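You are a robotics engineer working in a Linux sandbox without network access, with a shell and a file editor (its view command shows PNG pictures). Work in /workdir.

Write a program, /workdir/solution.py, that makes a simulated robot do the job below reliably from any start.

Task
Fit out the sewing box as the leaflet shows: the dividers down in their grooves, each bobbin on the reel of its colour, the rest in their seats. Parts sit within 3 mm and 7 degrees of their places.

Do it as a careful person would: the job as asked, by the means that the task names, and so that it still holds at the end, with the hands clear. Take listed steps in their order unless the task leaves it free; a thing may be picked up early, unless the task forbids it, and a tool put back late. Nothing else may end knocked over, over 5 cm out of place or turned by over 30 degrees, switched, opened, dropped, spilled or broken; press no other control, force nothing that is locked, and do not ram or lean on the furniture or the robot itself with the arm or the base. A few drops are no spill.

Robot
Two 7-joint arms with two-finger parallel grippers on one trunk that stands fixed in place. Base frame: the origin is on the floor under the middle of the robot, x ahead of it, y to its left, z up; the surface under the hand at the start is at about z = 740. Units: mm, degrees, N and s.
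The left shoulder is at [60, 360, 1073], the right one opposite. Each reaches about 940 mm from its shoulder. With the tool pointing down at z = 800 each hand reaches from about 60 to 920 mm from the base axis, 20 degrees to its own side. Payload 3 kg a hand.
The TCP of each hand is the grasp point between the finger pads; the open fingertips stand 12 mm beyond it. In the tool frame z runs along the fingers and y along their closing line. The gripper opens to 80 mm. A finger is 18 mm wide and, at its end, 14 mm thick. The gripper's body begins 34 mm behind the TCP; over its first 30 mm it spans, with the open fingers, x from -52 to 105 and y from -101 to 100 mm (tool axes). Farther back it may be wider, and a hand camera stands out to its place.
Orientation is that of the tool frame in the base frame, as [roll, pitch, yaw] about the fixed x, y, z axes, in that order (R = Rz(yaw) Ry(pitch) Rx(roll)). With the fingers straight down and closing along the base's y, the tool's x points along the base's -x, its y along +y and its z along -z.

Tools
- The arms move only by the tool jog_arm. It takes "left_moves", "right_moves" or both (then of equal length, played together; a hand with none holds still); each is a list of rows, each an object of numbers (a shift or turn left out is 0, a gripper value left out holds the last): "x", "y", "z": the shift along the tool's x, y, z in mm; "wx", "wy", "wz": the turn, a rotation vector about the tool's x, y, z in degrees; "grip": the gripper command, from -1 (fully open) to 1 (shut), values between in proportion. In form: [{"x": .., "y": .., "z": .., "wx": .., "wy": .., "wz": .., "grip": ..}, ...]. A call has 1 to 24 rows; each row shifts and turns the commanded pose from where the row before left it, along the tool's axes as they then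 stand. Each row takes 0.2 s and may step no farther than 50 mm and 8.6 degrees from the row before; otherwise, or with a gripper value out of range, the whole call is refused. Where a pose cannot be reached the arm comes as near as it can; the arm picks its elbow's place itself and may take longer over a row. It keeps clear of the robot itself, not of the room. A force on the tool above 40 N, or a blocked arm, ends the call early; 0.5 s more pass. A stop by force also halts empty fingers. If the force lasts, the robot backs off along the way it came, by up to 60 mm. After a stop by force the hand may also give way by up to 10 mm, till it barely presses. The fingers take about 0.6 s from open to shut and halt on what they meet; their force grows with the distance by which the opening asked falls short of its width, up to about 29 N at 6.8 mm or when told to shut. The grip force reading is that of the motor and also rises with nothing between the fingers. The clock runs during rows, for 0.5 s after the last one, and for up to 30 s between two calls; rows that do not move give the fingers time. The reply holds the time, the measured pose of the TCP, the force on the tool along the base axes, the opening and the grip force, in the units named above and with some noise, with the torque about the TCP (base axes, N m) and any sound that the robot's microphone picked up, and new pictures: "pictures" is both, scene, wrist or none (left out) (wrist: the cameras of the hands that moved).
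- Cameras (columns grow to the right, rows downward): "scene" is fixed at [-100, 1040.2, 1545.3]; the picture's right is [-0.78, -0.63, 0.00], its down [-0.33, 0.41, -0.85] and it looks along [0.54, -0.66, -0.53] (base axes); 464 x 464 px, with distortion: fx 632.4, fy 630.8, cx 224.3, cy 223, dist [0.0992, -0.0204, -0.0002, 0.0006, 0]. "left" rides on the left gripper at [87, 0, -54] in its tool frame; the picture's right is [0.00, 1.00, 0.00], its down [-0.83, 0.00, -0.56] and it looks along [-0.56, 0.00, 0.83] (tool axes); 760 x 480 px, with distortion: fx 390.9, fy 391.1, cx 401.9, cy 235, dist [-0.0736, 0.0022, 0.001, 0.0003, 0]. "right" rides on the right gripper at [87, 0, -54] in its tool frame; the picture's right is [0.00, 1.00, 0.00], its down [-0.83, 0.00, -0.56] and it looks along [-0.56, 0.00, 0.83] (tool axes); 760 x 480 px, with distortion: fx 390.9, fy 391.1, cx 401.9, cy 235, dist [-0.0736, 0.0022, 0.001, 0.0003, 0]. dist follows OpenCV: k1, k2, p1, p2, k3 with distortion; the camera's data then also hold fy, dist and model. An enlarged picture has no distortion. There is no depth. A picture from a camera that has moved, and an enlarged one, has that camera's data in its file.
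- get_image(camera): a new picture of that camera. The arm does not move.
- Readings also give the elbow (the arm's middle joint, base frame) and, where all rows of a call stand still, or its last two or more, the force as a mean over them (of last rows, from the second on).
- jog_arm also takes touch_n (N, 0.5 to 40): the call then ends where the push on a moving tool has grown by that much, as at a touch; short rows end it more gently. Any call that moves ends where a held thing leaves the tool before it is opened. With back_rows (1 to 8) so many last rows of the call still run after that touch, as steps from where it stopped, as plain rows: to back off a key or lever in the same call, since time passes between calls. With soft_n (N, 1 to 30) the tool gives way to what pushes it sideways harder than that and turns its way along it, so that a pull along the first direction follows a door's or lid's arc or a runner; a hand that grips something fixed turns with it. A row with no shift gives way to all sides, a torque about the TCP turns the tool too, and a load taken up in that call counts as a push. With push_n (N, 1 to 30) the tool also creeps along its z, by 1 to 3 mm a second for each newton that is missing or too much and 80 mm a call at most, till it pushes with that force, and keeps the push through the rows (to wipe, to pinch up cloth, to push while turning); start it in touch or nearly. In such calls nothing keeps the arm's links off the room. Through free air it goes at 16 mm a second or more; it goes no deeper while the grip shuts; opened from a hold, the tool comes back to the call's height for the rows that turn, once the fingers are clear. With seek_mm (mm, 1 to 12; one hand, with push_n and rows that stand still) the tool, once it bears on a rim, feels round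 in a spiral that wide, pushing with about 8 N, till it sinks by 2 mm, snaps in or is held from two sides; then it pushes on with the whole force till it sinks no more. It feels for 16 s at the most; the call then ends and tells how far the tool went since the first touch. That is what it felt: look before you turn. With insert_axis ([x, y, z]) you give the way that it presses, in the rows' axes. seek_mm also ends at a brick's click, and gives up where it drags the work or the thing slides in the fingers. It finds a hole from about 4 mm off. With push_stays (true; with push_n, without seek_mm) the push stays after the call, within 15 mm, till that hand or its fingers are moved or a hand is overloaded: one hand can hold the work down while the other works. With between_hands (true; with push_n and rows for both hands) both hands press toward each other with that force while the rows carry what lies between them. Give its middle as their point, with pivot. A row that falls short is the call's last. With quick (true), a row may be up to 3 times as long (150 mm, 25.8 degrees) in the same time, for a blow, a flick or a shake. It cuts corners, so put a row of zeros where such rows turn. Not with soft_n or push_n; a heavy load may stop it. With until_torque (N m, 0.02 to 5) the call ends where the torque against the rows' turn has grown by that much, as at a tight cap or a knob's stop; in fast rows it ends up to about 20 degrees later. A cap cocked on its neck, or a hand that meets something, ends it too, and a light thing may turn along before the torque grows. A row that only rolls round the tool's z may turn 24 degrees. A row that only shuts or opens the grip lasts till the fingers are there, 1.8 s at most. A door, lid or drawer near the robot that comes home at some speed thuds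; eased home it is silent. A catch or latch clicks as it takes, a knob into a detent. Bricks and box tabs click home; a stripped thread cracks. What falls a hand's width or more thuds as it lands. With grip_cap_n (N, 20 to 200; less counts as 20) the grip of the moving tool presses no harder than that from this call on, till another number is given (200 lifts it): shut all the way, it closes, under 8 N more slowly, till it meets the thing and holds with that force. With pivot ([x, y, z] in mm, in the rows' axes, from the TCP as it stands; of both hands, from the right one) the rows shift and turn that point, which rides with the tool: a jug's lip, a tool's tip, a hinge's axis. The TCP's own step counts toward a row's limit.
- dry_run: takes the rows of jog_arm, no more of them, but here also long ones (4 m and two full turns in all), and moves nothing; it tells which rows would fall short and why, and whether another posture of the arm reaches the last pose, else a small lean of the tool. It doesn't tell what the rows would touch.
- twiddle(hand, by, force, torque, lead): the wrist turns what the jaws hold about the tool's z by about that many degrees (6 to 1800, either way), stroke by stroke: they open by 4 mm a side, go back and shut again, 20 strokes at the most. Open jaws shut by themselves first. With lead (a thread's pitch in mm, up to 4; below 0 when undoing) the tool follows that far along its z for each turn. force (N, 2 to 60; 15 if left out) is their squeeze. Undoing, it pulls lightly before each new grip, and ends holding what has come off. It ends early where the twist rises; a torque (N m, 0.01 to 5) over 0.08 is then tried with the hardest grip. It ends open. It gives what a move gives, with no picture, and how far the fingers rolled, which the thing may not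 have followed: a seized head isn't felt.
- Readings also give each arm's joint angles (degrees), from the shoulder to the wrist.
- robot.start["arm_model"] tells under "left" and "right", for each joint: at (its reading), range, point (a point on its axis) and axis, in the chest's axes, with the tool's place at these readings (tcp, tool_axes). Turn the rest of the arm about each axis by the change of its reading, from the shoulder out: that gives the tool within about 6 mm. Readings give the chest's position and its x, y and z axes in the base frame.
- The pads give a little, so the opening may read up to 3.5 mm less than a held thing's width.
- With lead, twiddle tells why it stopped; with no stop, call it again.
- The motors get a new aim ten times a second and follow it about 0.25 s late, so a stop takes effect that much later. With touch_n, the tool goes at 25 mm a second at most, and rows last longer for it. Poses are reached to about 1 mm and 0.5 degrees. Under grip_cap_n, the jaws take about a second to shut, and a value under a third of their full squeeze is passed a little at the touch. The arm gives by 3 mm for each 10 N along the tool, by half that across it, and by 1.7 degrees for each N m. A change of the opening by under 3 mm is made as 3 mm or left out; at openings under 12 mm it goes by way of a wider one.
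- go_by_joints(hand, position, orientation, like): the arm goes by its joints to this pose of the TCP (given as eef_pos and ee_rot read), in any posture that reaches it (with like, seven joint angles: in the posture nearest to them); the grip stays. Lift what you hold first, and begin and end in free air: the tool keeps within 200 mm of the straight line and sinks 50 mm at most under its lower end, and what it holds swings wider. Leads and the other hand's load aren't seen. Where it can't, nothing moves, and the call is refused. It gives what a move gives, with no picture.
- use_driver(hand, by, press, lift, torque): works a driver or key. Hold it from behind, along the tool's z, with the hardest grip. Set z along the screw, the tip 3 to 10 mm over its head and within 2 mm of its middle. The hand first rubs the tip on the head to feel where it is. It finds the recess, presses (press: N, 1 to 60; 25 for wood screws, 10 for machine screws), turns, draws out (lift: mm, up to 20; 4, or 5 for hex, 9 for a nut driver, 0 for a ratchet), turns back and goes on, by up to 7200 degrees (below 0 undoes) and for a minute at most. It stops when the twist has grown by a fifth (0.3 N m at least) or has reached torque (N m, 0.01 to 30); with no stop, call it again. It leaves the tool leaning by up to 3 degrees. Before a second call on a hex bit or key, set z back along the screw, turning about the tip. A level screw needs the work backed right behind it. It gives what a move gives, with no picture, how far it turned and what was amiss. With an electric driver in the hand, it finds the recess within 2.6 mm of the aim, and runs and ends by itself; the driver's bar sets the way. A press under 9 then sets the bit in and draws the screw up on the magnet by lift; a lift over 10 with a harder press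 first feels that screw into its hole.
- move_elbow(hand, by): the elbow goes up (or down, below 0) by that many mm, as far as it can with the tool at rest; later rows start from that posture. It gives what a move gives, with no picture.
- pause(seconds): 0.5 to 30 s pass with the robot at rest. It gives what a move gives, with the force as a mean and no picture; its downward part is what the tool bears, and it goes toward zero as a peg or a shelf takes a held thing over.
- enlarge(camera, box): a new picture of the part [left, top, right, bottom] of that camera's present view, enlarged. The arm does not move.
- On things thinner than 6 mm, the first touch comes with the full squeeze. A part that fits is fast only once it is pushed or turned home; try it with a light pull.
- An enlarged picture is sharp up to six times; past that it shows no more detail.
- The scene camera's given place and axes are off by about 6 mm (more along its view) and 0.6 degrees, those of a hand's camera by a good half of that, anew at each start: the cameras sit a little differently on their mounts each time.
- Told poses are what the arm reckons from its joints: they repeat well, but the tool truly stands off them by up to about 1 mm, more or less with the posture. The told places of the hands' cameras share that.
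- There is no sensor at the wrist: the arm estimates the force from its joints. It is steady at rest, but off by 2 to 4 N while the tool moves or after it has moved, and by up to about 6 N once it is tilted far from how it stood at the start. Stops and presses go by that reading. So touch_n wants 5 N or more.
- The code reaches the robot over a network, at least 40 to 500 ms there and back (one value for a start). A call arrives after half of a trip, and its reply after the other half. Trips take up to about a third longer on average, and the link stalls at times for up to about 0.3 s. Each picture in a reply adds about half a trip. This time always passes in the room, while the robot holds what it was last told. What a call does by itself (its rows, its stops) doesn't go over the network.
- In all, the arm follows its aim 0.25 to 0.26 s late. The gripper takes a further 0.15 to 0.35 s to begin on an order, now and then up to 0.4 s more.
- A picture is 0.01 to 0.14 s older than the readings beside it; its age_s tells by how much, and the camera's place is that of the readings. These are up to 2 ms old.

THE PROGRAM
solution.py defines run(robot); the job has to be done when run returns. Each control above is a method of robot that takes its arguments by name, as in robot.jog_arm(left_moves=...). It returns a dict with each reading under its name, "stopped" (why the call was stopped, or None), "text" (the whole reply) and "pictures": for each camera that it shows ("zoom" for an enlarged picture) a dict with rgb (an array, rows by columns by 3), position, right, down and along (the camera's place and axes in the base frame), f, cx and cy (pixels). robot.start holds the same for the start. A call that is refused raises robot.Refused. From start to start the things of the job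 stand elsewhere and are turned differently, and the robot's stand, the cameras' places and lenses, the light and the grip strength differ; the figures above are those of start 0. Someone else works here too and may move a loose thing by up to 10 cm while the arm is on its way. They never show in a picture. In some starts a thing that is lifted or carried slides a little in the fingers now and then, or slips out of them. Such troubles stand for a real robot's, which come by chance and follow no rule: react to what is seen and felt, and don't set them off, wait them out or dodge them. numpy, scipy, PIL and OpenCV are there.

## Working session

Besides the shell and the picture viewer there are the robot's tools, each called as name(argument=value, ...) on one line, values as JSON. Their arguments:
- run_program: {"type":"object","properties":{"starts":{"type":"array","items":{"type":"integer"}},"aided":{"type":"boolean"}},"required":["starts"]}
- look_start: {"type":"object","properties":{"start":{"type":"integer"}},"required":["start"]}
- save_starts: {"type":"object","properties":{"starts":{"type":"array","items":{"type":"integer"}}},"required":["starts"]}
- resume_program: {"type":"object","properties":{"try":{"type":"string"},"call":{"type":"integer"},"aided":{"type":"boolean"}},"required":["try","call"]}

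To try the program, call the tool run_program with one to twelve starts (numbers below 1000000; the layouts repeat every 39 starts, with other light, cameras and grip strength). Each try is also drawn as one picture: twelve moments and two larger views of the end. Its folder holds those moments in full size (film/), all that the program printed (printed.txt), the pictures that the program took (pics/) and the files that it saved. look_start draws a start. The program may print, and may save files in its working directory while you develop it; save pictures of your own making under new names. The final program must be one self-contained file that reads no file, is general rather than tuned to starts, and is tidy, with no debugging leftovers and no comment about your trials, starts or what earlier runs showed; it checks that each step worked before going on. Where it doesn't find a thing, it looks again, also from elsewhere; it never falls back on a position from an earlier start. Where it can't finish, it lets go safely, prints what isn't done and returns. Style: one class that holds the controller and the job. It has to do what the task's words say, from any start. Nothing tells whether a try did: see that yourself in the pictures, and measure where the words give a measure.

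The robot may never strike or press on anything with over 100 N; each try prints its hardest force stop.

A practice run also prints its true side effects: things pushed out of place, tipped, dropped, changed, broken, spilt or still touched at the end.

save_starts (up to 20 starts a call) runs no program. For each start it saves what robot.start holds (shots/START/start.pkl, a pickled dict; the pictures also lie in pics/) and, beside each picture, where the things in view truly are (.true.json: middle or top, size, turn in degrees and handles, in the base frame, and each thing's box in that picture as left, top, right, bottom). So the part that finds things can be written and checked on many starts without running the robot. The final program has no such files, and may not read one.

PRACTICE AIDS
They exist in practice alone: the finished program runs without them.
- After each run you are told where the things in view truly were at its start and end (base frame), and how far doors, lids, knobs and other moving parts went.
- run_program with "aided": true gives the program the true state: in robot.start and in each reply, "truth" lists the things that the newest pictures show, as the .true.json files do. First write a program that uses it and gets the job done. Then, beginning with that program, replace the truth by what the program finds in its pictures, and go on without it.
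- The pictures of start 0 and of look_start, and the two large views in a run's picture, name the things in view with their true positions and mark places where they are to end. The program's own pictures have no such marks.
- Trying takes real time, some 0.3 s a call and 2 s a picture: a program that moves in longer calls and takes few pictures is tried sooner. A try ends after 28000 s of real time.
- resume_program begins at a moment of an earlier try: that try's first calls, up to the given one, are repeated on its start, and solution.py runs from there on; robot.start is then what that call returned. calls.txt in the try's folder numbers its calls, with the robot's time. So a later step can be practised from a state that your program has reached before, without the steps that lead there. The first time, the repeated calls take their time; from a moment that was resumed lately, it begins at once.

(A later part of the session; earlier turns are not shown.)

```bash
cd /workdir && cat src/c_move.py
```

```text
    # ---------------------------------------------------------------- moving

    def measured(self, hand):
        """The hand's pose as read, with its yaw counted on from the aim."""
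        tool = Rotation.from_euler("xyz", self.read[hand + "_ee_rot"], degrees=True).as_matrix()
        angles = self.angles(tool @ DOWN)
        angles[0] += 360 * round((self.aim[hand][3] - angles[0]) / 360)
        return np.r_[self.read[hand + "_eef_pos"], angles]

    def load(self, hand):
        return self.held if self.held and self.held.hand == hand else None

    def held_frame(self):
        return self.tool(self.measured(self.held.hand)) @ self.held.grasp

    @staticmethod
    def raised(pose, by):
        return pose + np.r_[0, 0, by, 0, 0, 0]

    @staticmethod
    def between(start, end, pace=45):
        """The poses after the start on a straight way to the end, one for each row."""
        change = end - start
        count = max(np.linalg.norm(change[:3]) / pace, np.abs(change[3:]).sum() / 8.4)
        return list(np.linspace(start, end, int(count) + 2)[1:])

    def jog(self, hand, poses, opening=None, look=False, pressing=False, **options):
        """Run through the poses. Returns whether the hand got to the last one."""
        while poses:
            batch, poses = poses[:24], poses[24:]
            rows = []
            for start, end in zip([self.aim[hand]] + batch, batch):
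                step = np.linalg.inv(self.tool(start)) @ self.tool(end)
                turn = Rotation.from_matrix(step[:3, :3]).as_rotvec(degrees=True)
                rows.append(dict(zip(("x", "y", "z", "wx", "wy", "wz"), np.r_[step[:3, 3], turn].tolist())))
            if opening is not None:
                rows[0]["grip"] = float(np.clip(1 - opening / 40, -1, 1))
            if look and not poses:
                options["pictures"] = "wrist"
            self.read.update(self.robot.jog_arm(**{hand + "_moves": rows}, **options))
            self.aim[hand] = batch[-1]
            error = self.measured(hand) - self.aim[hand]
            arrived = not self.read["stopped"] and np.abs(error).max() < 8
            if not (arrived and pressing):
                self.aim[hand] = self.aim[hand] + error * (0.25 if arrived and np.abs(error).max() < 1.5 else 1)
            if self.load(hand) and self.read[hand + "_width"] < max(self.held.width - 7, 0.6):
                self.held.part.frame = self.frame(np.r_[self.aim[hand][:2], TABLE - 50])
                self.held = None
                raise RuntimeError("it slipped out of the fingers")
            if not arrived:
                return False
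        return True

    def go(self, hand, *legs, **options):
        """Go through free air, with a short halt after each leg: a pose or a list of poses."""
        poses = [self.aim[hand]]
        for leg in legs:
            for pose in np.atleast_2d(leg):
                poses += self.between(poses[-1], pose)
            poses.append(poses[-1])
        if not self.jog(hand, poses[1:], **options):
            raise RuntimeError(f"the {hand} hand did not get through: {self.read['stopped'] or 'out of reach'}")

    def feel(self, hand, pose, pace, force):
        """Go toward the pose until the hand meets something. Returns whether it did."""
        return not self.jog(hand, self.between(self.aim[hand], pose, pace), touch_n=force)

    def travel(self, hand, goal, **options):
        """Rise, cross over everything and come down at the goal; an idle hand waits aside."""
        other = "left" if hand == "right" else "right"
        if not self.load(other) and np.abs(self.aim[other] - PARK[other]).max() > 20 and np.any(goal != PARK[hand]):
            self.travel(other, np.array(PARK[other], float))
        start = self.aim[hand]
        legs = []
        if np.linalg.norm((goal - start)[:2]) > 15 or np.abs(goal - start)[3:].max() > 6:
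            load = self.load(hand)
            hanging = 12
            if load:
                lowest = min(self.carry(self.tool(pose) @ load.grasp, load.part.hull)[:, 2].min() - pose[2] for pose in (start, goal))
                hanging = max(hanging, (3 if load.part.round else 10) - lowest)
            obstacles = self.obstacles(load and load.part)
            for z in TABLE + PIN_TOP + hanging + np.arange(12, 300, 20):
                ends = [self.raised(pose, max(z - pose[2], 0)) for pose in (start, goal)]
                legs = [ends[0], [self.drawn_in(hand, pose) for pose in self.between(*ends, 35)] + ends[1:]]
                if all(self.clearance(pose, 80, obstacles) > 12 for pose in legs[1]):
                    break
        self.go(hand, *legs, goal, **options)

    def drawn_in(self, hand, pose):
        """The pose, moved toward the shoulder until it is in easy reach."""
        inward = (SHOULDER[hand] - pose[:3]) * [1, 1, 0]
        while self.spare_reach(hand, pose) < 12:
            pose = pose + np.r_[3 * inward / np.linalg.norm(inward), 0, 0, 0]
        return pose

    def look(self, hand, pose, **options):
        self.travel(hand, pose, look=True, **options)
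        return self.make_view(hand, self.read["pictures"][hand])

    def look_at(self, hand, target, distance, slant=25, turn=0):
        """A view of the target from the shoulder's side, more slanted where the reach is short."""
        yaw = self.heading(target - SHOULDER[hand]) + turn
        ahead = np.degrees(np.arccos(self.mount[hand][2, 2]))
        for slant in (slant, slant + 10, slant + 20):
            pose = self.view_pose(hand, target, distance, yaw, ahead - slant)
            if self.spare_reach(hand, pose) > -60:
                break
        pose = self.drawn_in(hand, pose)
        obstacles = self.obstacles()
        while self.clearance(pose, 80, obstacles) < 25 and pose[2] < TABLE + 400:
            pose = self.raised(pose, 20)
        return self.look(hand, pose, opening=None if self.load(hand) else 80)

    def view_pose(self, hand, target, distance, yaw, pitch):
        pose = np.array([0, 0, 0, yaw, pitch, 0], float)
        pose[:3] = target - self.carry(self.tool(pose) @ self.mount[hand], UP * distance)
        return pose

    def grip(self, hand, opening):
        self.jog(hand, [self.aim[hand]], opening=opening, pressing=True)
        return self.read[hand + "_width"]

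    # ---------------------------------------------------------------- planning

    def spare_reach(self, hand, pose):
        """How much farther from the shoulder the wrist's centre could be."""
        along = self.tool(pose)[:3, 2]
        wrist = pose[:3] - 207 * along - SHOULDER[hand]
        across = wrist - along * (wrist @ along)
        return LONGEST_STRETCH - np.linalg.norm(wrist - 88 * across / np.linalg.norm(across))

    def yaws(self, hand, point, first=0, step=5):
        """The yaws in steps from the first that the wrist can turn to at the point."""
        low, high = self.heading(point - SHOULDER[hand]) + TWIST[hand]
        return first + step * np.arange(np.ceil((low - first) / step), (high - first) / step)

    def obstacles(self, without=None, near=None):
        """Points on the tops of all that the hand has to keep clear of."""
        clouds = [self.clutter]
        clouds += [self.carry(part.frame, part.hull) for part in self.parts
                   if part.frame is not None and part is not without]
        if self.box is not None:
            fittings = [self.ring(x, y, radius, top) for x, y, radius, top in HOLDERS.values()]
            fittings += [self.ring(x, PIN_Y, PIN_RADIUS, PIN_TOP, 6) for x in PIN_X.values()]
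            for half in (BOX_OUTER, BOX_INNER):
                corners = np.c_[np.array([(1, 1), (-1, 1), (-1, -1), (1, -1)]) * half, np.full(4, BOX_TOP)]
                fittings += map(np.linspace, corners, np.roll(corners, 1, 0), (40, 70, 40, 70))
            clouds.append(self.carry(self.box, np.vstack(fittings)))
        cloud = np.vstack(clouds)
        return cloud if near is None else cloud[np.linalg.norm(cloud[:, :2] - near[:2], axis=1) < 220]

    def clearance(self, pose, opening, obstacles):
        """The least gap between the hand and the obstacles or the table; below 0 they overlap."""
        tool = self.tool(pose)
        x, y, z = ((obstacles - pose[:3]) @ tool[:3, :3]).T
        blocks = np.vstack([HAND_BLOCKS, np.add(FINGER_BLOCKS, [0, 0, opening / 2, opening / 2, 0])])
        x0, x1, y0, y1, bottom = blocks.T[..., None]
        out = np.array([np.maximum(x0 - x, x - x1), np.maximum(np.where(y0, y0, -y1) - abs(y), abs(y) - y1), z - bottom])
        gaps = np.linalg.norm(np.maximum(out, 0), axis=0) + np.minimum(out.max(axis=0), 0)
        rise = tool[2, :3]
        lowest = pose[2] + np.minimum(x0 * rise[0], x1 * rise[0]) - y1 * abs(rise[1]) + bottom * rise[2]
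        return min(gaps.min(initial=99), 3 * (lowest.min() - TABLE))

    def leeway(self, hand, pose, opening, obstacles):
        """The clearance at the pose, less where the hand can barely reach it and rise from it."""
        spare = min(self.spare_reach(hand, pose), self.spare_reach(hand, self.raised(pose, 90)))
        return min(self.clearance(pose, opening, obstacles), 1 + spare / 3) if spare > 0 else -np.inf

    def pose_for(self, part, grasp, target, yaw):
        """The pose near the yaw that brings the part, lying in the tool as the grasp says, to
        the target. A round part may be turned any way about its axis, a divider end for end."""
        if part.round:
            axis = DOWN @ grasp[:3, 2]
            angles = np.r_[yaw, np.degrees([-np.arcsin(axis[0]), np.arctan2(axis[1], axis[2])])]
            return np.r_[target[:3, 3] - self.carry(self.tool(np.r_[0, 0, 0, angles]), grasp[:3, 3]), angles]
        wanted = self.tool(np.array([0, 0, 0, yaw, 0, 0]))
        tool = max((target @ self.frame(0, (flip, 0, 0)) @ np.linalg.inv(grasp) for flip in (0, 180)),
                   key=lambda tool: np.sum(tool[:3, :3] * wanted[:3, :3] * [1, 1, 9]))
        own, pitch, _ = self.angles(tool[:3, :3] @ DOWN)
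        return np.r_[tool[:3, 3], own + 360 * round((yaw - own) / 360), pitch, 0]

    def plan(self, hand, part, grasp, target, opening, enough, step=5):
        """The best pose in reach for the part at the target, and its clearance."""
        obstacles = self.obstacles(part, near=target[:3, 3])
        outward = self.heading(target[:3, 3] - SHOULDER[hand])
        best = (-np.inf, -np.inf, None)
        for yaw in self.yaws(hand, target[:3, 3], self.heading(target[:, 0]), step if part.round else 180):
            pose = self.pose_for(part, grasp, target, yaw)
            gap = self.leeway(hand, pose, opening, obstacles)
            merit = min(gap, enough) - abs(yaw - outward) / 200
            if merit > best[0] and abs(pose[3] - yaw) < 45:
                best = (merit, gap, pose)
        return best[1:]

    def plain_grasp(self, part, pitch=0):
        """The grasp from above on a part that stands; a short divider is held off its middle."""
        lift = max(part.hold, 2.5 + 12 * np.cos(np.radians(pitch)) + 9 * np.sin(np.radians(pitch)))
        aside = 5 * (pitch > 40) if part.round else 0 if part.long else -20
        return np.linalg.inv(self.tool(np.array([aside, 0, lift, 0, pitch, 0])))

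    def end_grasp(self, part):
        """The grasp by its edges on the end of a divider that lies flat."""
        return np.linalg.inv(self.tool(np.array([min(part.length / 2 - 11, 95), -11, DIVIDER_HEIGHT / 2, 0, 0, 90])))

    def plan_standing(self, part):
        """The hand, pose and grasp for a part that stands: upright if it can be, and by a hand
        that can also seat it if there is one."""
        best = (-np.inf, None)
        for pitch, hand in product((0, 10, 20, 30, 38, 46) if part.round else (0,), SHOULDER):
            grasp = self.plain_grasp(part, pitch)
            gap, pose = self.plan(hand, part, grasp, part.frame, part.width + 14, 7, 10)
            if min(gap, 5) - pitch / 10 > best[0]:
                direct = self.plan(hand, part, grasp, self.box @ part.seat, part.width + 5, 4, 10)[0] > 0.5
                merit = min(gap, 5) - pitch / 10 - 1.5 * (not direct)
                if merit > best[0] and gap > 0 and (direct or part.round):
                    best = (merit, (hand, pose, grasp))
        return best[1]

    def plan_flat(self, part, frame):
        """The right hand's hold on the end of a divider that lies flat on the table."""
        gap, pose = self.plan("right", part, self.end_grasp(part), frame, DIVIDER_HEIGHT + 14, 7)
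        return ("right", pose, self.end_grasp(part)) if gap > 0 else None

    def plan_passing(self, part):
        """The left hand's hold on a divider that the right hand holds up."""
        return "left", self.pose_for(part, self.plain_grasp(part), part.frame, 0), self.plain_grasp(part)

    def rescue_grasps(self, part, hand):
        """Poses, with their cost and the part's width between the pads, that lift a fallen part."""
        frame, middle = part.frame, self.carry(part.frame, part.middle)
        if part.round:
            flipped = [self.turned(part, frame, (180, 0, 0))] * part.either_way
            for own, yaw, pitch in product([frame] + flipped, self.yaws(hand, middle, 0, 10), (-20, -10, 0, 20)):
                ahead, aside, up = self.frame(0, (yaw, 0, 0))[:3, :3].T @ own[:3, 2]
                righted = pitch + np.degrees(np.arctan2(-ahead, up)) + 360 * (up < -0.9 and ahead > 0)
                if abs(aside) < 0.26:
                    point = self.carry(own, UP * max(part.middle[2], min(part.hold, 2 * part.middle[2] - 9)))
                    ground = self.carry(own, part.hull)[:, 2].min()
                    point[2] = max(point[2], ground + 14.5, middle[2] + part.width / 2 - 20)
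                    yield 4 * abs(aside) + abs(righted - np.clip(righted, -20, 60)) / 12, np.r_[point, yaw, pitch, 0], part.width
            return
        for yaw, along in product(self.yaws(hand, middle, self.heading(frame[:, 0]), 180),
                                  np.arange(15 - part.length / 2, part.length / 2 - 14, 8)):
            angles = yaw, -np.degrees(np.arcsin(frame[2, 0])) * np.sign(np.cos(np.radians(yaw - self.heading(frame[:, 0])))), 0
            axes = self.frame(0, angles)[:3, :3]
            across, rise = np.abs(frame[:3, 2] @ axes[:, 1:]) * DIVIDER_HEIGHT / 2
            point = middle + along * frame[:3, 0]
            if across > 7.5:
                tip = np.maximum(point + (11 - rise) * axes[:, 2], (0, -np.inf, TABLE + 13))
                yield abs(along) / 50 + rise / 4, np.r_[tip, angles], 2 * across + 2
            if rise > 7.5:
                yield abs(along) / 50 + across / 4, np.r_[point + (rise - 2) * axes[:, 2], angles], 2 * across + 4

    def plan_rescue(self, part):
        """The hand, pose and opening of the best hold on a fallen part, or None."""
        obstacles = self.obstacles(part)
        best = (-np.inf, None)
        for hand in SHOULDER:
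            for cost, pose, width in self.rescue_grasps(part, hand):
                for slack in (12, 6):
                    if 5 - cost - (12 - slack) / 3 > best[0]:
                        gap = min(self.leeway(hand, self.raised(pose, by), width + slack, obstacles) for by in (1.5, 20))
                        merit = min(gap, 5) - cost - (12 - slack) / 3
                        if merit > best[0] and gap > 0:
                            best = (merit, (hand, pose, width + slack))
        return best[1]

    def plan_drag(self, part):
        """The hand, pose and shift with which shut fingertips slide a part into the open."""
        obstacles = self.obstacles(part)
        points = self.carry(part.frame, part.hull)
        nearest = KDTree(obstacles[obstacles[:, 2] > points[:, 2].min() + 3, :2])

        def room(shift):
            gaps = [nearest.query((points + share * shift)[:, :2])[0] for share in np.linspace(0.1, 1, 10)]
            return np.mean(np.minimum(np.min(gaps, axis=1), 30)) - 50 * np.mean(np.less(gaps, 3))

        shift = max(np.vstack([self.ring(0, 0, distance, 0, 24) for distance in (15, 45)]), key=room)
        top = self.carry(part.frame, part.middle) + UP * (12 + part.width / 2)
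        options = []
        for hand in SHOULDER:
            for yaw in self.yaws(hand, top, 0, 10):
                poses = [np.r_[top + share * shift, yaw, 0, 0] for share in (0, 0.5, 1)]
                gap = min(self.leeway(hand, pose, 0, obstacles) for pose in poses)
                options.append((min(gap, 5) - abs(yaw) / 200, hand, poses[0], shift))
        merit, *plan = max(options, key=lambda option: option[0])
        if merit < -4:
            raise RuntimeError("no hand can get at it")
        return plan

    def resting_leans(self):
        """The hand's pitch and roll in which to let go of the held part on the table, best first:
        a round part upright, a divider flat or else so that it falls flat."""
        part, grasp = self.held.part, self.held.grasp
        if part.round:
            axis = DOWN @ grasp[:3, 2]
            upright = np.degrees(np.arctan2(-axis[0], axis[2]))
            upright += 360 * (upright < -120)
            return [(pitch, 0) for pitch in np.clip(upright, -20, (72, 64, 56, 48))]
        pitch = np.degrees(np.arctan(grasp[2, 0] / grasp[0, 0]))
        return [(pitch, 0 if self.held.width > 12 else 22)]

    def plan_rest(self):
        """The pose in which to let go of the held part on a bare spot, and its frame then."""
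        part, hand, grasp = self.held.part, self.held.hand, self.held.grasp
        obstacles = self.obstacles(part)
        nearest = KDTree(obstacles[:, :2])
        cells = self.map_cells(TABLE)[::8, ::8][self.room[::8, ::8] > 45]
        cells = cells[nearest.query(cells[:, :2])[0] > 50]
        cost = np.linalg.norm(cells - self.aim[hand][:3], axis=1) + 0.5 * np.linalg.norm(cells - self.box[:3, 3], axis=1)
        for cell in cells[np.argsort(cost)]:
            if any(self.spare_reach(taker, np.r_[cell + 15 * UP, 0, 0, 0]) < 40 for taker in ("left", "right")[:2 - part.round]):
                continue
            for yaw in sorted(self.yaws(hand, cell, 0, 15), key=lambda yaw: abs(yaw - self.aim[hand][3])):
                options = []
                for index, lean in enumerate(self.resting_leans()):
                    points = self.carry(self.tool(np.r_[0, 0, 0, yaw, lean]) @ grasp, part.hull)
                    pose = np.r_[cell - np.r_[points.mean(axis=0)[:2], points[:, 2].min()], yaw, lean]
                    drop = max(0, 0.5 - self.clearance(pose, self.held.width + 8, obstacles[:0]) / 3)
                    options.append((drop + 3 * index, self.raised(pose, drop)))
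                pose = min(options, key=lambda option: option[0])[1]
                frame = self.tool(pose) @ grasp
                points = self.carry(frame, part.hull)[:, :2]
                if (self.sample(self.room.T, (points - MAP_LOW) / MAP_STEP).min() > 15 and nearest.query(points)[0].min() > 22
                        and self.leeway(hand, self.raised(pose, 2), self.held.width + 10, obstacles) > 5
                        and (part.round or self.held.width < 12 or self.plan_flat(part, frame))):
                    return pose, frame
        raise RuntimeError("there is no room to set it down")
```

```bash
cd /workdir && cat src/d_job.py
```

```text
    # ---------------------------------------------------------------- looking around

    def overview(self, shift=0):
        spots = {"left": ((540, 150, 20), (560, 450, 20), (780, 450, 30), (780, 150, 30)),
                 "right": ((540, -280, 20), (540, -40, 20), (780, -40, 30), (780, -280, 30))}
        views = []
        for hand in spots:
            for x, y, slant in spots[hand]:
                target = np.array([x - shift, y + shift, TABLE])
                views.append(self.look(hand, self.view_pose(hand, target, 420, 0, 34 - slant), opening=80))
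        return views

    def look_round(self, spot, distance, hand=None):
        hand = hand or min(SHOULDER, key=lambda hand: np.linalg.norm(SHOULDER[hand] - spot))
        turns = (70, 0, -70) if hand == "left" else (-70, 0, 70)
        return [self.look_at(hand, np.r_[spot[:2], TABLE + 10], distance, 25, turn) for turn in turns]

    def survey(self):
        """Find the box, learn from it how the cameras sit, and then find all parts."""
        for shift in (0, 50, -50):
            views = self.overview(shift)
            self.box = self.find_box(views)
            if self.box is not None:
                break
        else:
            raise RuntimeError("the box was not found")
        self.map_table(views)
        for hand, turns in (("right", (-50, 50, 0)), ("left", (0, 85, -90))):
            close = [self.look_at(hand, self.box[:3, 3], 310, 30, turn) for turn in turns]
            self.box, _ = self.align(close, self.box_edges, self.box, (10, 10, 0.3, 0, 0, 3), (12, 8, 5, 3, 2), calibrate=True)
        self.map_table(views)
        self.find_dividers([part for part in self.parts if not part.round], views)
        self.map_rack(views)
        for part in self.parts:
            if part.round:
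                score, frame = self.find_round(part, views)
                part.frame = frame if score > 0.45 else None

    def search(self, part, views):
        """The part's frame in whatever stance the views show it, or None."""
        if part.round:
            score, frame = self.find_round(part, views)
            if score < 0.8:
                fallen = self.find_fallen_round(part, views)
                if fallen[0] > score + 0.08:
                    score, frame = fallen
        else:
            score, frame = self.find_fallen_divider(part, views)
        return frame if score > 0.45 else None

    def find_again(self, part, attempt):
        """Look round the part's last place and, failing that, over the whole table, until the
        part is seen from near by."""
        searched_all = False
        for distance in (340, 290, 290, 290):
            if part.frame is None and not searched_all:
                part.frame, searched_all = self.search(part, self.overview(20 * (attempt % 3))), True
            if part.frame is None:
                break
            spot = self.carry(part.frame, part.middle)
            part.frame = self.search(part, self.look_round(spot, distance))
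            if part.frame is not None and np.linalg.norm((self.carry(part.frame, part.middle) - spot)[:2]) < 110:
                return
        if part.frame is None:
            raise RuntimeError("it was not found")

    def pinpoint(self, part, view):
        """The part's frame from a close view."""
        frame = part.frame
        if part.round:
            score, frame = self.climb(part, frame, [view], (3, 3, 0, 0, 0, 0))
            if score > 0.45:
                return self.align([view], self.part_edges(part), frame, (2, 2, 0, 0, 0, 0), (4, 2))[0]
        else:
            axes = self.frame(0, (self.heading(frame[:, 0]), 0, 0))[:3, :3]
            for _ in range(2):
                fitted, met = self.align([view], self.part_edges(part), frame, (5, 3, 0, 0, 0, 2), (12, 8, 4, 2), axes)
                if met > 0.6:
                    return fitted
                frame = self.climb(part, frame, [view], (4, 4, 0, 0, 0, 2), axes)[1]
        raise RuntimeError("it is not where it was")

    def check_box(self, view):
        frame, met = self.align([view], self.box_edges, self.box, (1, 1, 0, 0, 0, 0.3), (8, 4, 2))
        if met < 0.25:
            views = self.look_round(self.box[:3, 3], 360, view.hand)
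            frame = self.find_box(views)
            if frame is None:
                raise RuntimeError("the box is not where it was")
            frame = max((frame, frame @ self.frame(0, (180, 0, 0))), key=lambda frame: frame[:3, 0] @ self.box[:3, 0])
            frame = self.align(views, self.box_edges, frame, (3, 3, 0, 0, 0, 1), (4, 2))[0]
        self.box = frame
        for part in self.parts:
            if part.done:
                part.frame = self.box @ part.seat

    def check_held(self, view):
        """Measure how the held part lies in the tool. Returns whether it lies about as before."""
        part, axes, edges = self.held.part, view.tool[:3, :3], self.part_edges(self.held.part)
        before = view.tool @ self.held.grasp
        if part.round:
            frame, met = self.align([view], edges, before, (1, 0.5, 0.5, 0.3, 0.5, 0), (6, 4, 2), axes)
        else:
            frame = self.align([view], edges, before, (0, 1, 0, 0, 0, 0.5), (9, 6, 3), axes)[0]
            frame = self.slide_to_marks(part, view, frame)
            frame, met = self.align([view], edges, frame, (0.5, 0.5, 0, 0, 0, 0.3), (3, 2), axes)
        self.held.grasp = np.linalg.inv(view.tool) @ frame
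        return met > 0.5 and np.linalg.norm(frame - before) < (2 if part.round else 1.3)

    def sits(self, part, views):
        """Whether the views show the part in its place."""
        seat = self.box @ part.seat
        frame, met = self.align(views, self.part_edges(part), seat, (1, 1, 0, 0, 0, 0), (4, 2))
        return met > 0.4 and np.linalg.norm(frame - seat) < 2.5

    # ---------------------------------------------------------------- handling

    def pick(self, part, planner):
        """Take the part after a close look, in the way that the planner gives."""
        for _ in range(3):
            plan = planner(part)
            if plan is None:
                raise RuntimeError("no hand can get at it")
            hand, pose, grasp = plan
            opening = 14 + (part.width if part.round else np.ptp(self.carry(grasp, part.hull)[:, 1]))
            if part.round:
                view = self.look(hand, self.raised(pose, max(60, part.hold + 15)), opening=opening)
            else:
                back = np.r_[self.carry(self.tool(pose), (part.length / 2 - 60, 0, -120)), pose[3:]]
                view = self.look(hand, self.drawn_in(hand, back), opening=60)
            before, part.frame = part.frame, self.pinpoint(part, view)
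            if np.linalg.norm(part.frame - before) < 4:
                break
        self.take(part, hand, self.pose_for(part, grasp, part.frame, pose[3]), opening)

    def take(self, part, hand, pose, opening):
        """Come down to the pose, shut the fingers on the part and lift it. If the other hand
        holds the part, that hand lets go and draws back."""
        above = self.raised(pose, 45)
        self.travel(hand, above, opening=opening)
        near = self.raised(pose, 5)
        if not self.jog(hand, self.between(above, near, 5) + self.between(near, pose, 1.3) + [pose], touch_n=8):
            self.feel(hand, pose, 1.3, 12)
        if self.measured(hand)[2] > pose[2] + 3:
            raise RuntimeError("the fingers met something on the way down")
        width = self.grip(hand, 0)
        if not (part.width - 7 < width < part.width + 4 if part.round else 0.6 < width < DIVIDER_HEIGHT + 3):
            raise RuntimeError("the fingers did not get hold of it")
        grasp = self.squared(part, np.linalg.inv(self.tool(self.measured(hand))) @ part.frame, width)
        giver, self.held = self.held, SimpleNamespace(part=part, hand=hand, grasp=grasp, width=width, ready=False)
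        if giver:
            self.grip(giver.hand, giver.width + 16)
            self.go(giver.hand, np.r_[self.carry(self.tool(self.aim[giver.hand]), -120 * UP), self.aim[giver.hand][3:]])
        self.go(hand, above)

    def squared(self, part, grasp, width):
        """The grasp after the pads have centred the part and turned it square to them."""
        if part.round:
            axis = grasp[:3, 2]
            square = axis * [1, 0, 1]
        else:
            axis = grasp[:3, 1 if width < 12 else 2]
            square = axis * [0, 1, 0]
        turn = Rotation.align_vectors([square], [axis])[0].as_rotvec(degrees=True)
        grasp = self.nudged(grasp, np.r_[0, 0, 0, turn], pivot=np.linalg.inv(grasp)[:3, 3])
        grasp[1, 3] -= self.carry(grasp, part.middle)[1]
        return grasp

    def release(self, frame, rise=60):
        """Let go and rise. Returns a view of the part."""
        held, self.held = self.held, None
        held.part.frame = frame
        self.grip(held.hand, max(held.width + 7, 12))
        return self.look(held.hand, self.raised(self.aim[held.hand], rise))

    def set_down(self):
        """Put the held part on a bare spot of the table."""
        part, hand = self.held.part, self.held.hand
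        pose, frame = self.plan_rest()
        self.travel(hand, self.raised(pose, 25))
        self.feel(hand, self.raised(pose, -8), 1.5, 7)
        self.release(self.frame(np.r_[self.carry(frame, part.middle)[:2], TABLE]) if part.round else frame)

    def drag(self, hand, pose, shift):
        self.travel(hand, self.raised(pose, 30), opening=0)
        self.feel(hand, self.raised(pose, -4), 1.5, 7)
        self.jog(hand, self.between(self.aim[hand], self.aim[hand] + np.r_[shift, 0, 0, 0], 5), push_n=7)
        self.go(hand, self.raised(self.measured(hand), 50))

    def pass_over(self, part):
        """Take a flat divider with the right hand, turn it upright and give it to the left."""
        self.pick(part, lambda part: self.plan_flat(part, part.frame))
        place = (self.frame(HANDOVER) @ np.linalg.inv(self.held.grasp))[:3, 3]
        self.travel("right", np.r_[place, 0, 0, 0])
        self.go("right", np.r_[place, 0, 0, 90])
        part.frame = self.held_frame()
        self.pick(part, self.plan_passing)

    def fetch(self, part):
        """Get the part into a hand as it is to go into the box. A fallen part may first have to
        be righted, or laid where it can be taken; then no hand holds it yet."""
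        middle = self.carry(part.frame, part.middle)
        flat = not part.round and middle[2] < TABLE + 5.5
        if flat:
            along = part.frame[:3, 0] * np.sign(np.cross(part.frame[:3, 0], part.frame[:3, 2])[2])
            part.frame = self.frame(np.r_[middle[:2], TABLE + 2], (self.heading(along), 0, -90)) @ self.frame(-part.middle)
        if self.tilt(part.frame) < (6 if part.round else 25) and self.plan_standing(part):
            self.pick(part, self.plan_standing)
            self.held.ready = True
        elif flat and self.plan_flat(part, part.frame):
            self.pass_over(part)
            self.held.ready = True
        elif plan := self.plan_rescue(part):
            self.take(part, *plan)
        else:
            self.drag(*self.plan_drag(part))

    def square_up(self):
        """Stand the held divider on the box's rim. That turns it level between the fingers and
        tells how low it hangs; if it has slid up or down, the fingers take hold anew."""
        part, hand = self.held.part, self.held.hand
        self.held.grasp[:3, :3] = np.rint(self.held.grasp[:3, :3])
        self.held.grasp[:, 3] = self.plain_grasp(part)[:, 3]
        options = []
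        for side in (1, -1):
            across = side * np.abs(part.seat[:2, 1]) * np.add(BOX_OUTER, BOX_INNER) / 2
            rim = self.box @ self.frame(np.r_[across, BOX_TOP], self.angles(part.seat))
            gap, pose = self.plan(hand, part, self.held.grasp, rim, 12, 4)
            if gap > 0:
                options.append((min(gap, 8) - np.linalg.norm((pose - self.aim[hand])[:3]) / 500, pose))
        if not options:
            raise RuntimeError("the box's rim is not free")
        pose = max(options, key=lambda option: option[0])[1]
        self.travel(hand, self.raised(pose, 30))
        if not self.feel(hand, self.raised(pose, -16), 2, 12):
            raise RuntimeError("it did not come to stand on the rim")
        if abs(self.measured(hand)[2] - pose[2]) > 2:
            held, self.held = self.held, None
            self.grip(hand, 12)
            self.jog(hand, [pose, pose])
            self.held = held
            self.grip(hand, 0)
        self.held.grasp[2, 3] += self.measured(hand)[2] - pose[2]

    def line_up(self, pose, tolerance):
        """Go to the pose, and try again until the arm comes to rest near enough to it."""
        part, hand = self.held.part, self.held.hand
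        lever = 0 if part.round else part.length / 2
        self.travel(hand, pose)
        for _ in range(6):
            error = self.measured(hand) - pose
            if np.linalg.norm(error[:2]) + lever * abs(np.radians(error[3])) < tolerance:
                break
            self.go(hand, self.raised(pose, 4), pose)

    def insert(self, depth):
        """Lower the held part from above its seat. Returns whether it came to rest down in it."""
        part, hand = self.held.part, self.held.hand
        mouth = self.aim[hand]
        if part.round:
            entered, near, beyond = (self.raised(mouth, -by) for by in (min(9, depth - 3), depth - 3, depth + 4))
            poses = self.between(mouth, entered, 1.5) + self.between(entered, near, 5) + self.between(near, beyond, 1.5)
            self.jog(hand, poses, touch_n=7)
        else:
            self.work_in(hand, mouth)
            self.feel(hand, self.raised(mouth, -depth - 4), 2, 8)
        return abs(self.held_frame()[2, 3] - (self.box @ part.seat)[2, 3]) < 2

    def work_in(self, hand, mouth):
        """Lower a divider with a small circling motion, so that each end finds its groove."""
        along, across = self.tool(mouth)[:3, :2].T
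        poses = [self.raised(mouth, -2)]
        for row, size in enumerate([0.6] * 4 + [1] * 12 + [0.5] * 3):
            angle = np.radians(60 * row)
            shift = size * (1.2 * np.sin(angle) * across + 0.6 * np.cos(angle) * along)
            poses.append(self.raised(mouth, -3 - 0.25 * row) + np.r_[shift, 0, 0, 0])
        self.jog(hand, poses + [self.raised(mouth, -8)], pressing=True)

    def seat(self):
        """Bring the held part down into its seat. Returns False if this hold will not do."""
        part, hand = self.held.part, self.held.hand
        depth = part.entry - part.seat[2, 3] + 3
        for attempt in range(3 if part.round else 6):
            if attempt and not part.round:
                self.square_up()
            gap, pose = self.plan(hand, part, self.held.grasp, self.box @ part.seat, part.width + 5, 4)
            if gap < 0:
                return False
            view = self.look(hand, self.raised(pose, depth + (11 if part.round else 42)))
            if not self.check_held(view) and (part.round or not attempt):
                if part.round:
                    return False
                continue
            self.check_box(view)
            pose = self.raised(self.pose_for(part, self.held.grasp, self.box @ part.seat, pose[3]), depth)
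            self.line_up(pose, 0.8)
            if self.insert(depth):
                return True
        return False

    # ---------------------------------------------------------------- the job

    def fit(self, part):
        """Work at one part until it is seen to sit in its place."""
        known = part.frame is not None
        for attempt in range(10):
            try:
                if not self.held:
                    if not known:
                        self.find_again(part, attempt)
                    known = False
                    self.fetch(part)
                if self.held and self.held.ready and self.seat():
                    view = self.release(self.box @ part.seat)
                    self.sits(part, [view])
                    return True
                if self.held:
                    stood = part.round and self.held.ready
                    self.set_down()
                    known = stood
            except (RuntimeError, self.robot.Refused) as trouble:
                print(f"{part.name}: {trouble}")
                self.back_off()
        return False

    def back_off(self):
        for hand in SHOULDER:
            if self.aim[hand][2] < TABLE + 140:
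                if not self.load(hand):
                    self.grip(hand, max(self.read[hand + "_width"] + 6, 12))
                self.jog(hand, self.between(self.aim[hand], self.raised(self.aim[hand], 70), 20))

    def run(self):
        self.survey()
        for part in self.parts:
            part.done = self.fit(part)
            if not part.done:
                print("not done:", part.name)
                break
        for hand in SHOULDER:
            self.travel(hand, np.array(PARK[hand], float))


def run(robot):
    SewingBoxJob(robot).run()
```

```bash
cd /workdir && cat dev/debug.py dev/h_drop.py dev/c1.py dev/build.py; ls runs/022_start12 | head -30; cat runs/022_start12/printed.txt | cut -c1-200 | head -70
```

```text
# ======================= debug wrapper (not part of the final program)
import pickle, time, traceback
np.set_printoptions(precision=2, suppress=True, linewidth=200)
class Rec:
    def __init__(s, r): s.r=r; s.start=r.start; s.Refused=r.Refused; s.n=0; s.job=None; s.t=0
    def __getattr__(s, name):
        def call(**k):
            o=getattr(s.r,name)(**k); s.n+=1; s.t=o.get('time',s.t)
            h='left' if 'left_moves' in k or k.get('hand')=='left' else 'right'
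            opt={a:b for a,b in k.items() if not a.endswith('moves') and a!='pictures'}
            if h+'_width' in o:
                extra=[l for l in o['text'].split('\n') if not l.startswith(('left','right','time','chest','stopped','stops so far'))]
                stop=(o['stopped'] or '').replace('the force on the tool changed by as much as was asked; the commanded pose now lies on the row\'s line, as far along as the tool got','touch').replace('stopped in ','')
                log.write(f"#{s.n} t{s.t} {h[0]} n{len(k.get(h+'_moves',[]))} {opt or ''} p{o[h+'_eef_pos']} r{o[h+'_ee_rot']} F{o[h+'_force']} T{o[h+'_wrist_torque']} w{o[h+'_width']} {stop} {extra or ''}\n")
                if extra or stop and not stop.endswith('touch'): say('  !',stop,extra)
            if o.get('pictures') or 'truth' in o: s.truth=o.get('truth')
            return o
        return call
log=open('log.txt','w',buffering=1)
def say(*a):
    print(f'#{R.n}',*a); print('   ',*a,file=log)
def six(f): return np.r_[f[:3,3],Rotation.from_matrix(f[:3,:3]).as_rotvec(degrees=True)]
def dif(a,b,ax=np.eye(3)): return np.r_[ax.T@(b-a)[:3,3],ax.T@Rotation.from_matrix(b[:3,:3]@a[:3,:3].T).as_rotvec(degrees=True)]
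def state(j): return dict(aim=j.aim,mount=j.mount,told_mount=j.told_mount,table_colour=j.table_colour,box=j.box,held=j.held and (j.held.part.name,j.held.grasp),parts={p.name:(p.frame,p.done) for p in j.parts})
def wrap(name,fn):
    if hasattr(SewingBoxJob,name):
        old=getattr(SewingBoxJob,name); setattr(SewingBoxJob,name,lambda j,*a,**k:fn(old,j,*a,**k))
def w_view(old,j,hand,pic):
    pickle.dump((hand,{**pic,'rgb':cv2.imencode('.png',pic['rgb'])[1]},{k:v for k,v in j.read.items() if k not in('pictures','arm_model')},state(j)),open(f'v{R.n:03d}.pkl','wb'))
    return old(j,hand,pic)
wrap('make_view',w_view)
def w_align(old,j,views,e,f,spread,reaches,axes=np.eye(3),**k):
    o=old(j,views,e,f,spread,reaches,axes,**k); print(f'      align {sys._getframe(2).f_code.co_name}',dif(f,o[0],axes),round(o[1],2),file=log); return o
import sys
wrap('align',w_align)
def w_take(old,j,p,h,pose,o):
    print('      take',p.name,h,pose,round(o,1),file=log); return old(j,p,h,pose,o)
wrap('take',w_take)
def w_sits(old,j,p,v):
    o=old(j,p,v)
    if not o: say('not seen in place',p.name,len(v))
    return o
wrap('sits',w_sits)
def truth_of(j,p,near):
    key=p.name.replace('first ','').replace('second ','').split()
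    c=[t for t in j.read.get('truth') or [] if all(k in t['name'] for k in key)]
    return min(c,key=lambda t:np.linalg.norm(t['centre']-near),default=None)
def w_again(old,j,p,a):
    try: old(j,p,a)
    finally:
        if p.frame is not None:
            m=j.carry(p.frame,p.middle);t=truth_of(j,p,m);say('found',p.name,m.round(),'tilt',round(j.tilt(p.frame)),*(['true',t['centre'],t['tilt']] if t else []))
wrap('find_again',w_again)
def w_held(old,j,v):
    p=j.held.part;f=v.tool@j.held.grasp;mid=j.carry(f,p.middle);t=truth_of(j,p,mid)
    if t:
        d=v.tool[:3,:3].T@(t['centre']-mid)
        print('      true',d,t['tilt'],file=log)
        if np.linalg.norm(d)>2.5 or t['tilt']>1: say('SLID',p.name,d.round(1),t['tilt'])
    g=j.held.grasp.copy();o=old(j,v);print('      fit',o,dif(g,j.held.grasp),file=log)
    if not o: say('hold unsure',p.name)
    return o
wrap('check_held',w_held)
def w_fit(old,j,p,*a):
    pickle.dump((state(j),j.table,j.room,j.clutter),open(f's{R.n:03d}.pkl','wb'))
    print('=====',p.name,R.n,file=log); t=R.t; o=old(j,p,*a); o or say(p.name,o,round(R.t-t),'s'); return o
wrap('fit',w_fit)
def w_say(n):
    def f(old,j,*a,**k): say(n); return old(j,*a,**k)
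    wrap(n,f)
for n in('set_down','pass_over','drag'): w_say(n)
def w_ins(old,j,*a):
    s=j.box@j.held.part.seat; b=j.box[:3,:3]; e0=dif(s,j.held_frame(),b); o=old(j,*a)
    print('      insert',o,'from',e0,'to',dif(s,j.held_frame(),b),file=log)
    if not o: say('insert failed')
    return o
wrap('insert',w_ins)
def w_sq(old,j):
    g=j.held.grasp.copy();old(j);print('      squared',dif(g,j.held.grasp)[2].round(1),file=log)
wrap('square_up',w_sq)
def w_survey(old,j):
    if RESUME:
        st,j.table,j.room,j.clutter=pickle.loads(RESUME); restore(j,st); return
    old(j); say('survey',six(j.box),[p.name for p in j.parts if p.frame is None])
def restore(j,st):
    for k in('aim','mount','told_mount','table_colour','box'): setattr(j,k,st[k])
    for p in j.parts: p.frame,p.done=st['parts'][p.name]
wrap('survey',w_survey)
RESUME=None
#HOOK
def run(robot):
    global R
    R=Rec(robot); t=time.time()
    try: SewingBoxJob(R).run()
    except Exception: traceback.print_exc(file=sys.stdout)
    say('end',R.t,'cpu',round(time.process_time()))
# practice hook: let go of chosen parts in mid-carry, stop after N parts
import random
DROPS={}; LAST=3
def w_travel(old,j,hand,goal,**k):
    h=j.load(hand)
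    if h and h.part.name in DROPS and sys._getframe(2).f_code.co_name in('square_up','look') and np.linalg.norm((goal-j.aim[hand])[:2])>60:
        share=DROPS.pop(h.part.name);a=j.aim[hand].copy();a[2]=TABLE+PIN_TOP+h.part.hold+(15 if h.part.round else 22);b=goal.copy();b[2]=a[2]
        j.go(hand,a);way=j.between(a,a+(b-a)*share,35);way=way[-24:] if len(way)<=24 or not j.jog(hand,way[:-24]) else way[-24:]
        n=max(len(way)-3,0)
        if n: j.jog(hand,way[:n])
        say('DROP',h.part.name,round(share,2));j.jog(hand,way[n:],opening=h.width+12)
        h.part.frame=j.frame(np.r_[j.aim[hand][:2],TABLE-50]);j.held=None
        raise RuntimeError('dropped')
    return old(j,hand,goal,**k)
wrap('travel',w_travel)
def w_run(old,j):
    rng=random.Random(str(j.read['left_eef_pos'])+SEED)
    for n in WHICH: DROPS[n]=rng.uniform(0.1,1)
    full=j.parts
    j.survey()
    for p in j.parts:
        if p.name in ONLY: p.done=j.fit(p)
    for hand in SHOULDER: j.travel(hand,np.array(PARK[hand],float))
wrap('run',w_run)
SEED='a';WHICH=ONLY=['long divider','first short divider','second short divider']
import sys,glob
s=''.join(open(f).read() for f in sorted(glob.glob('/workdir/src/*.py')))
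if 'final' not in sys.argv:
    s+=open('/workdir/dev/debug.py').read().replace('#HOOK',''.join(open(a).read() for a in sys.argv[1:]))
compile(s,'s','exec');open('/workdir/solution.py','w').write(s);print(len(s.split('\n')),'lines')
calls.txt
film
film.png
log.txt
pics
printed.txt
s018.pkl
s118.pkl
s207.pkl
solution.py
v002.pkl
v003.pkl
v004.pkl
v005.pkl
v007.pkl
v008.pkl
v009.pkl
v010.pkl
v011.pkl
v012.pkl
v013.pkl
v015.pkl
v016.pkl
v018.pkl
v019.pkl
v029.pkl
v030.pkl
v031.pkl
v037.pkl
v038.pkl
#18 survey [492.03 215.67 739.89   0.     0.   176.17] []
#25 DROP long divider 0.89
long divider: dropped
#31 found long divider [514. 324. 749.] tilt 129 true [514.0, 322.0, 742.0] 90
#31 drag
#39 found long divider [521. 324. 743.] tilt 107 true [520.0, 324.0, 742.0] 90
#39 drag
#43   ! row 3 (left hand): the force on the tool passed its limit at 40 N (the readings are from after the stop); the commanded pose is now the measured one []
#47 found long divider [524. 324. 741.] tilt 80 true [524.0, 324.0, 742.0] 90
#47 drag
#51   ! row 4 (left hand): the force on the tool passed its limit at 40 N (the readings are from after the stop); the commanded pose is now the measured one []
#55 found long divider [531. 327. 743.] tilt 101 true [531.0, 327.0, 742.0] 90
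#55 drag
#63 found long divider [543. 326. 743.] tilt 79 true [543.0, 326.0, 742.0] 90
#67 set_down
#75 found long divider [400. -20. 743.] tilt 79 true [400.0, -20.0, 742.0] 90
#75 pass_over
long divider: it is not where it was
#83 set_down
#94 found long divider [479.  39. 742.] tilt 101 true [480.0, 40.0, 742.0] 90
#94 pass_over
#124 DROP first short divider 0.17
first short divider: dropped
#130 found first short divider [548. 391. 757.] tilt 99 true [548.0, 391.0, 757.0] 90
first short divider: the fingers met something on the way down
#139 found first short divider [549. 392. 756.] tilt 87 true [549.0, 391.0, 757.0] 90
first short divider: the fingers met something on the way down
#147 found first short divider [549. 392. 755.] tilt 108 true [549.0, 392.0, 757.0] 90
first short divider: the fingers met something on the way down
#156 found first short divider [550. 391. 757.] tilt 99 true [550.0, 392.0, 757.0] 90
first short divider: the fingers met something on the way down
#164 found first short divider [550. 392. 757.] tilt 99 true [550.0, 392.0, 757.0] 90
first short divider: the fingers met something on the way down
#172 found first short divider [551. 392. 757.] tilt 100 true [551.0, 392.0, 757.0] 90
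first short divider: the fingers met something on the way down
#180 found first short divider [551. 392. 756.] tilt 95 true [551.0, 392.0, 757.0] 90
first short divider: the fingers met something on the way down
#189 found first short divider [552. 393. 757.] tilt 99 true [551.0, 393.0, 757.0] 90
first short divider: the fingers met something on the way down
#198 found first short divider [552. 393. 756.] tilt 99 true [552.0, 393.0, 757.0] 90
#202 set_down
#207 first short divider False 334 s
second short divider: it is not where it was
second short divider: it was not found
#241 found second short divider [419.  75. 741.] tilt 102 true [419.0, 74.0, 742.0] 90
#241 pass_over
#258 DROP second short divider 0.99
second short divider: dropped
#266 found second short divider [471. 195. 780.] tilt 82 true [470.0, 195.0, 780.0] 90
#270 set_down
second short divider: it was not found
second short divider: it was not found
second short divider: it was not found
second short divider: it was not found
second short divider: it was not found
second short divider: it was not found
#378 second short divider False 794 s
#380 end 1580.5 cpu 369
```

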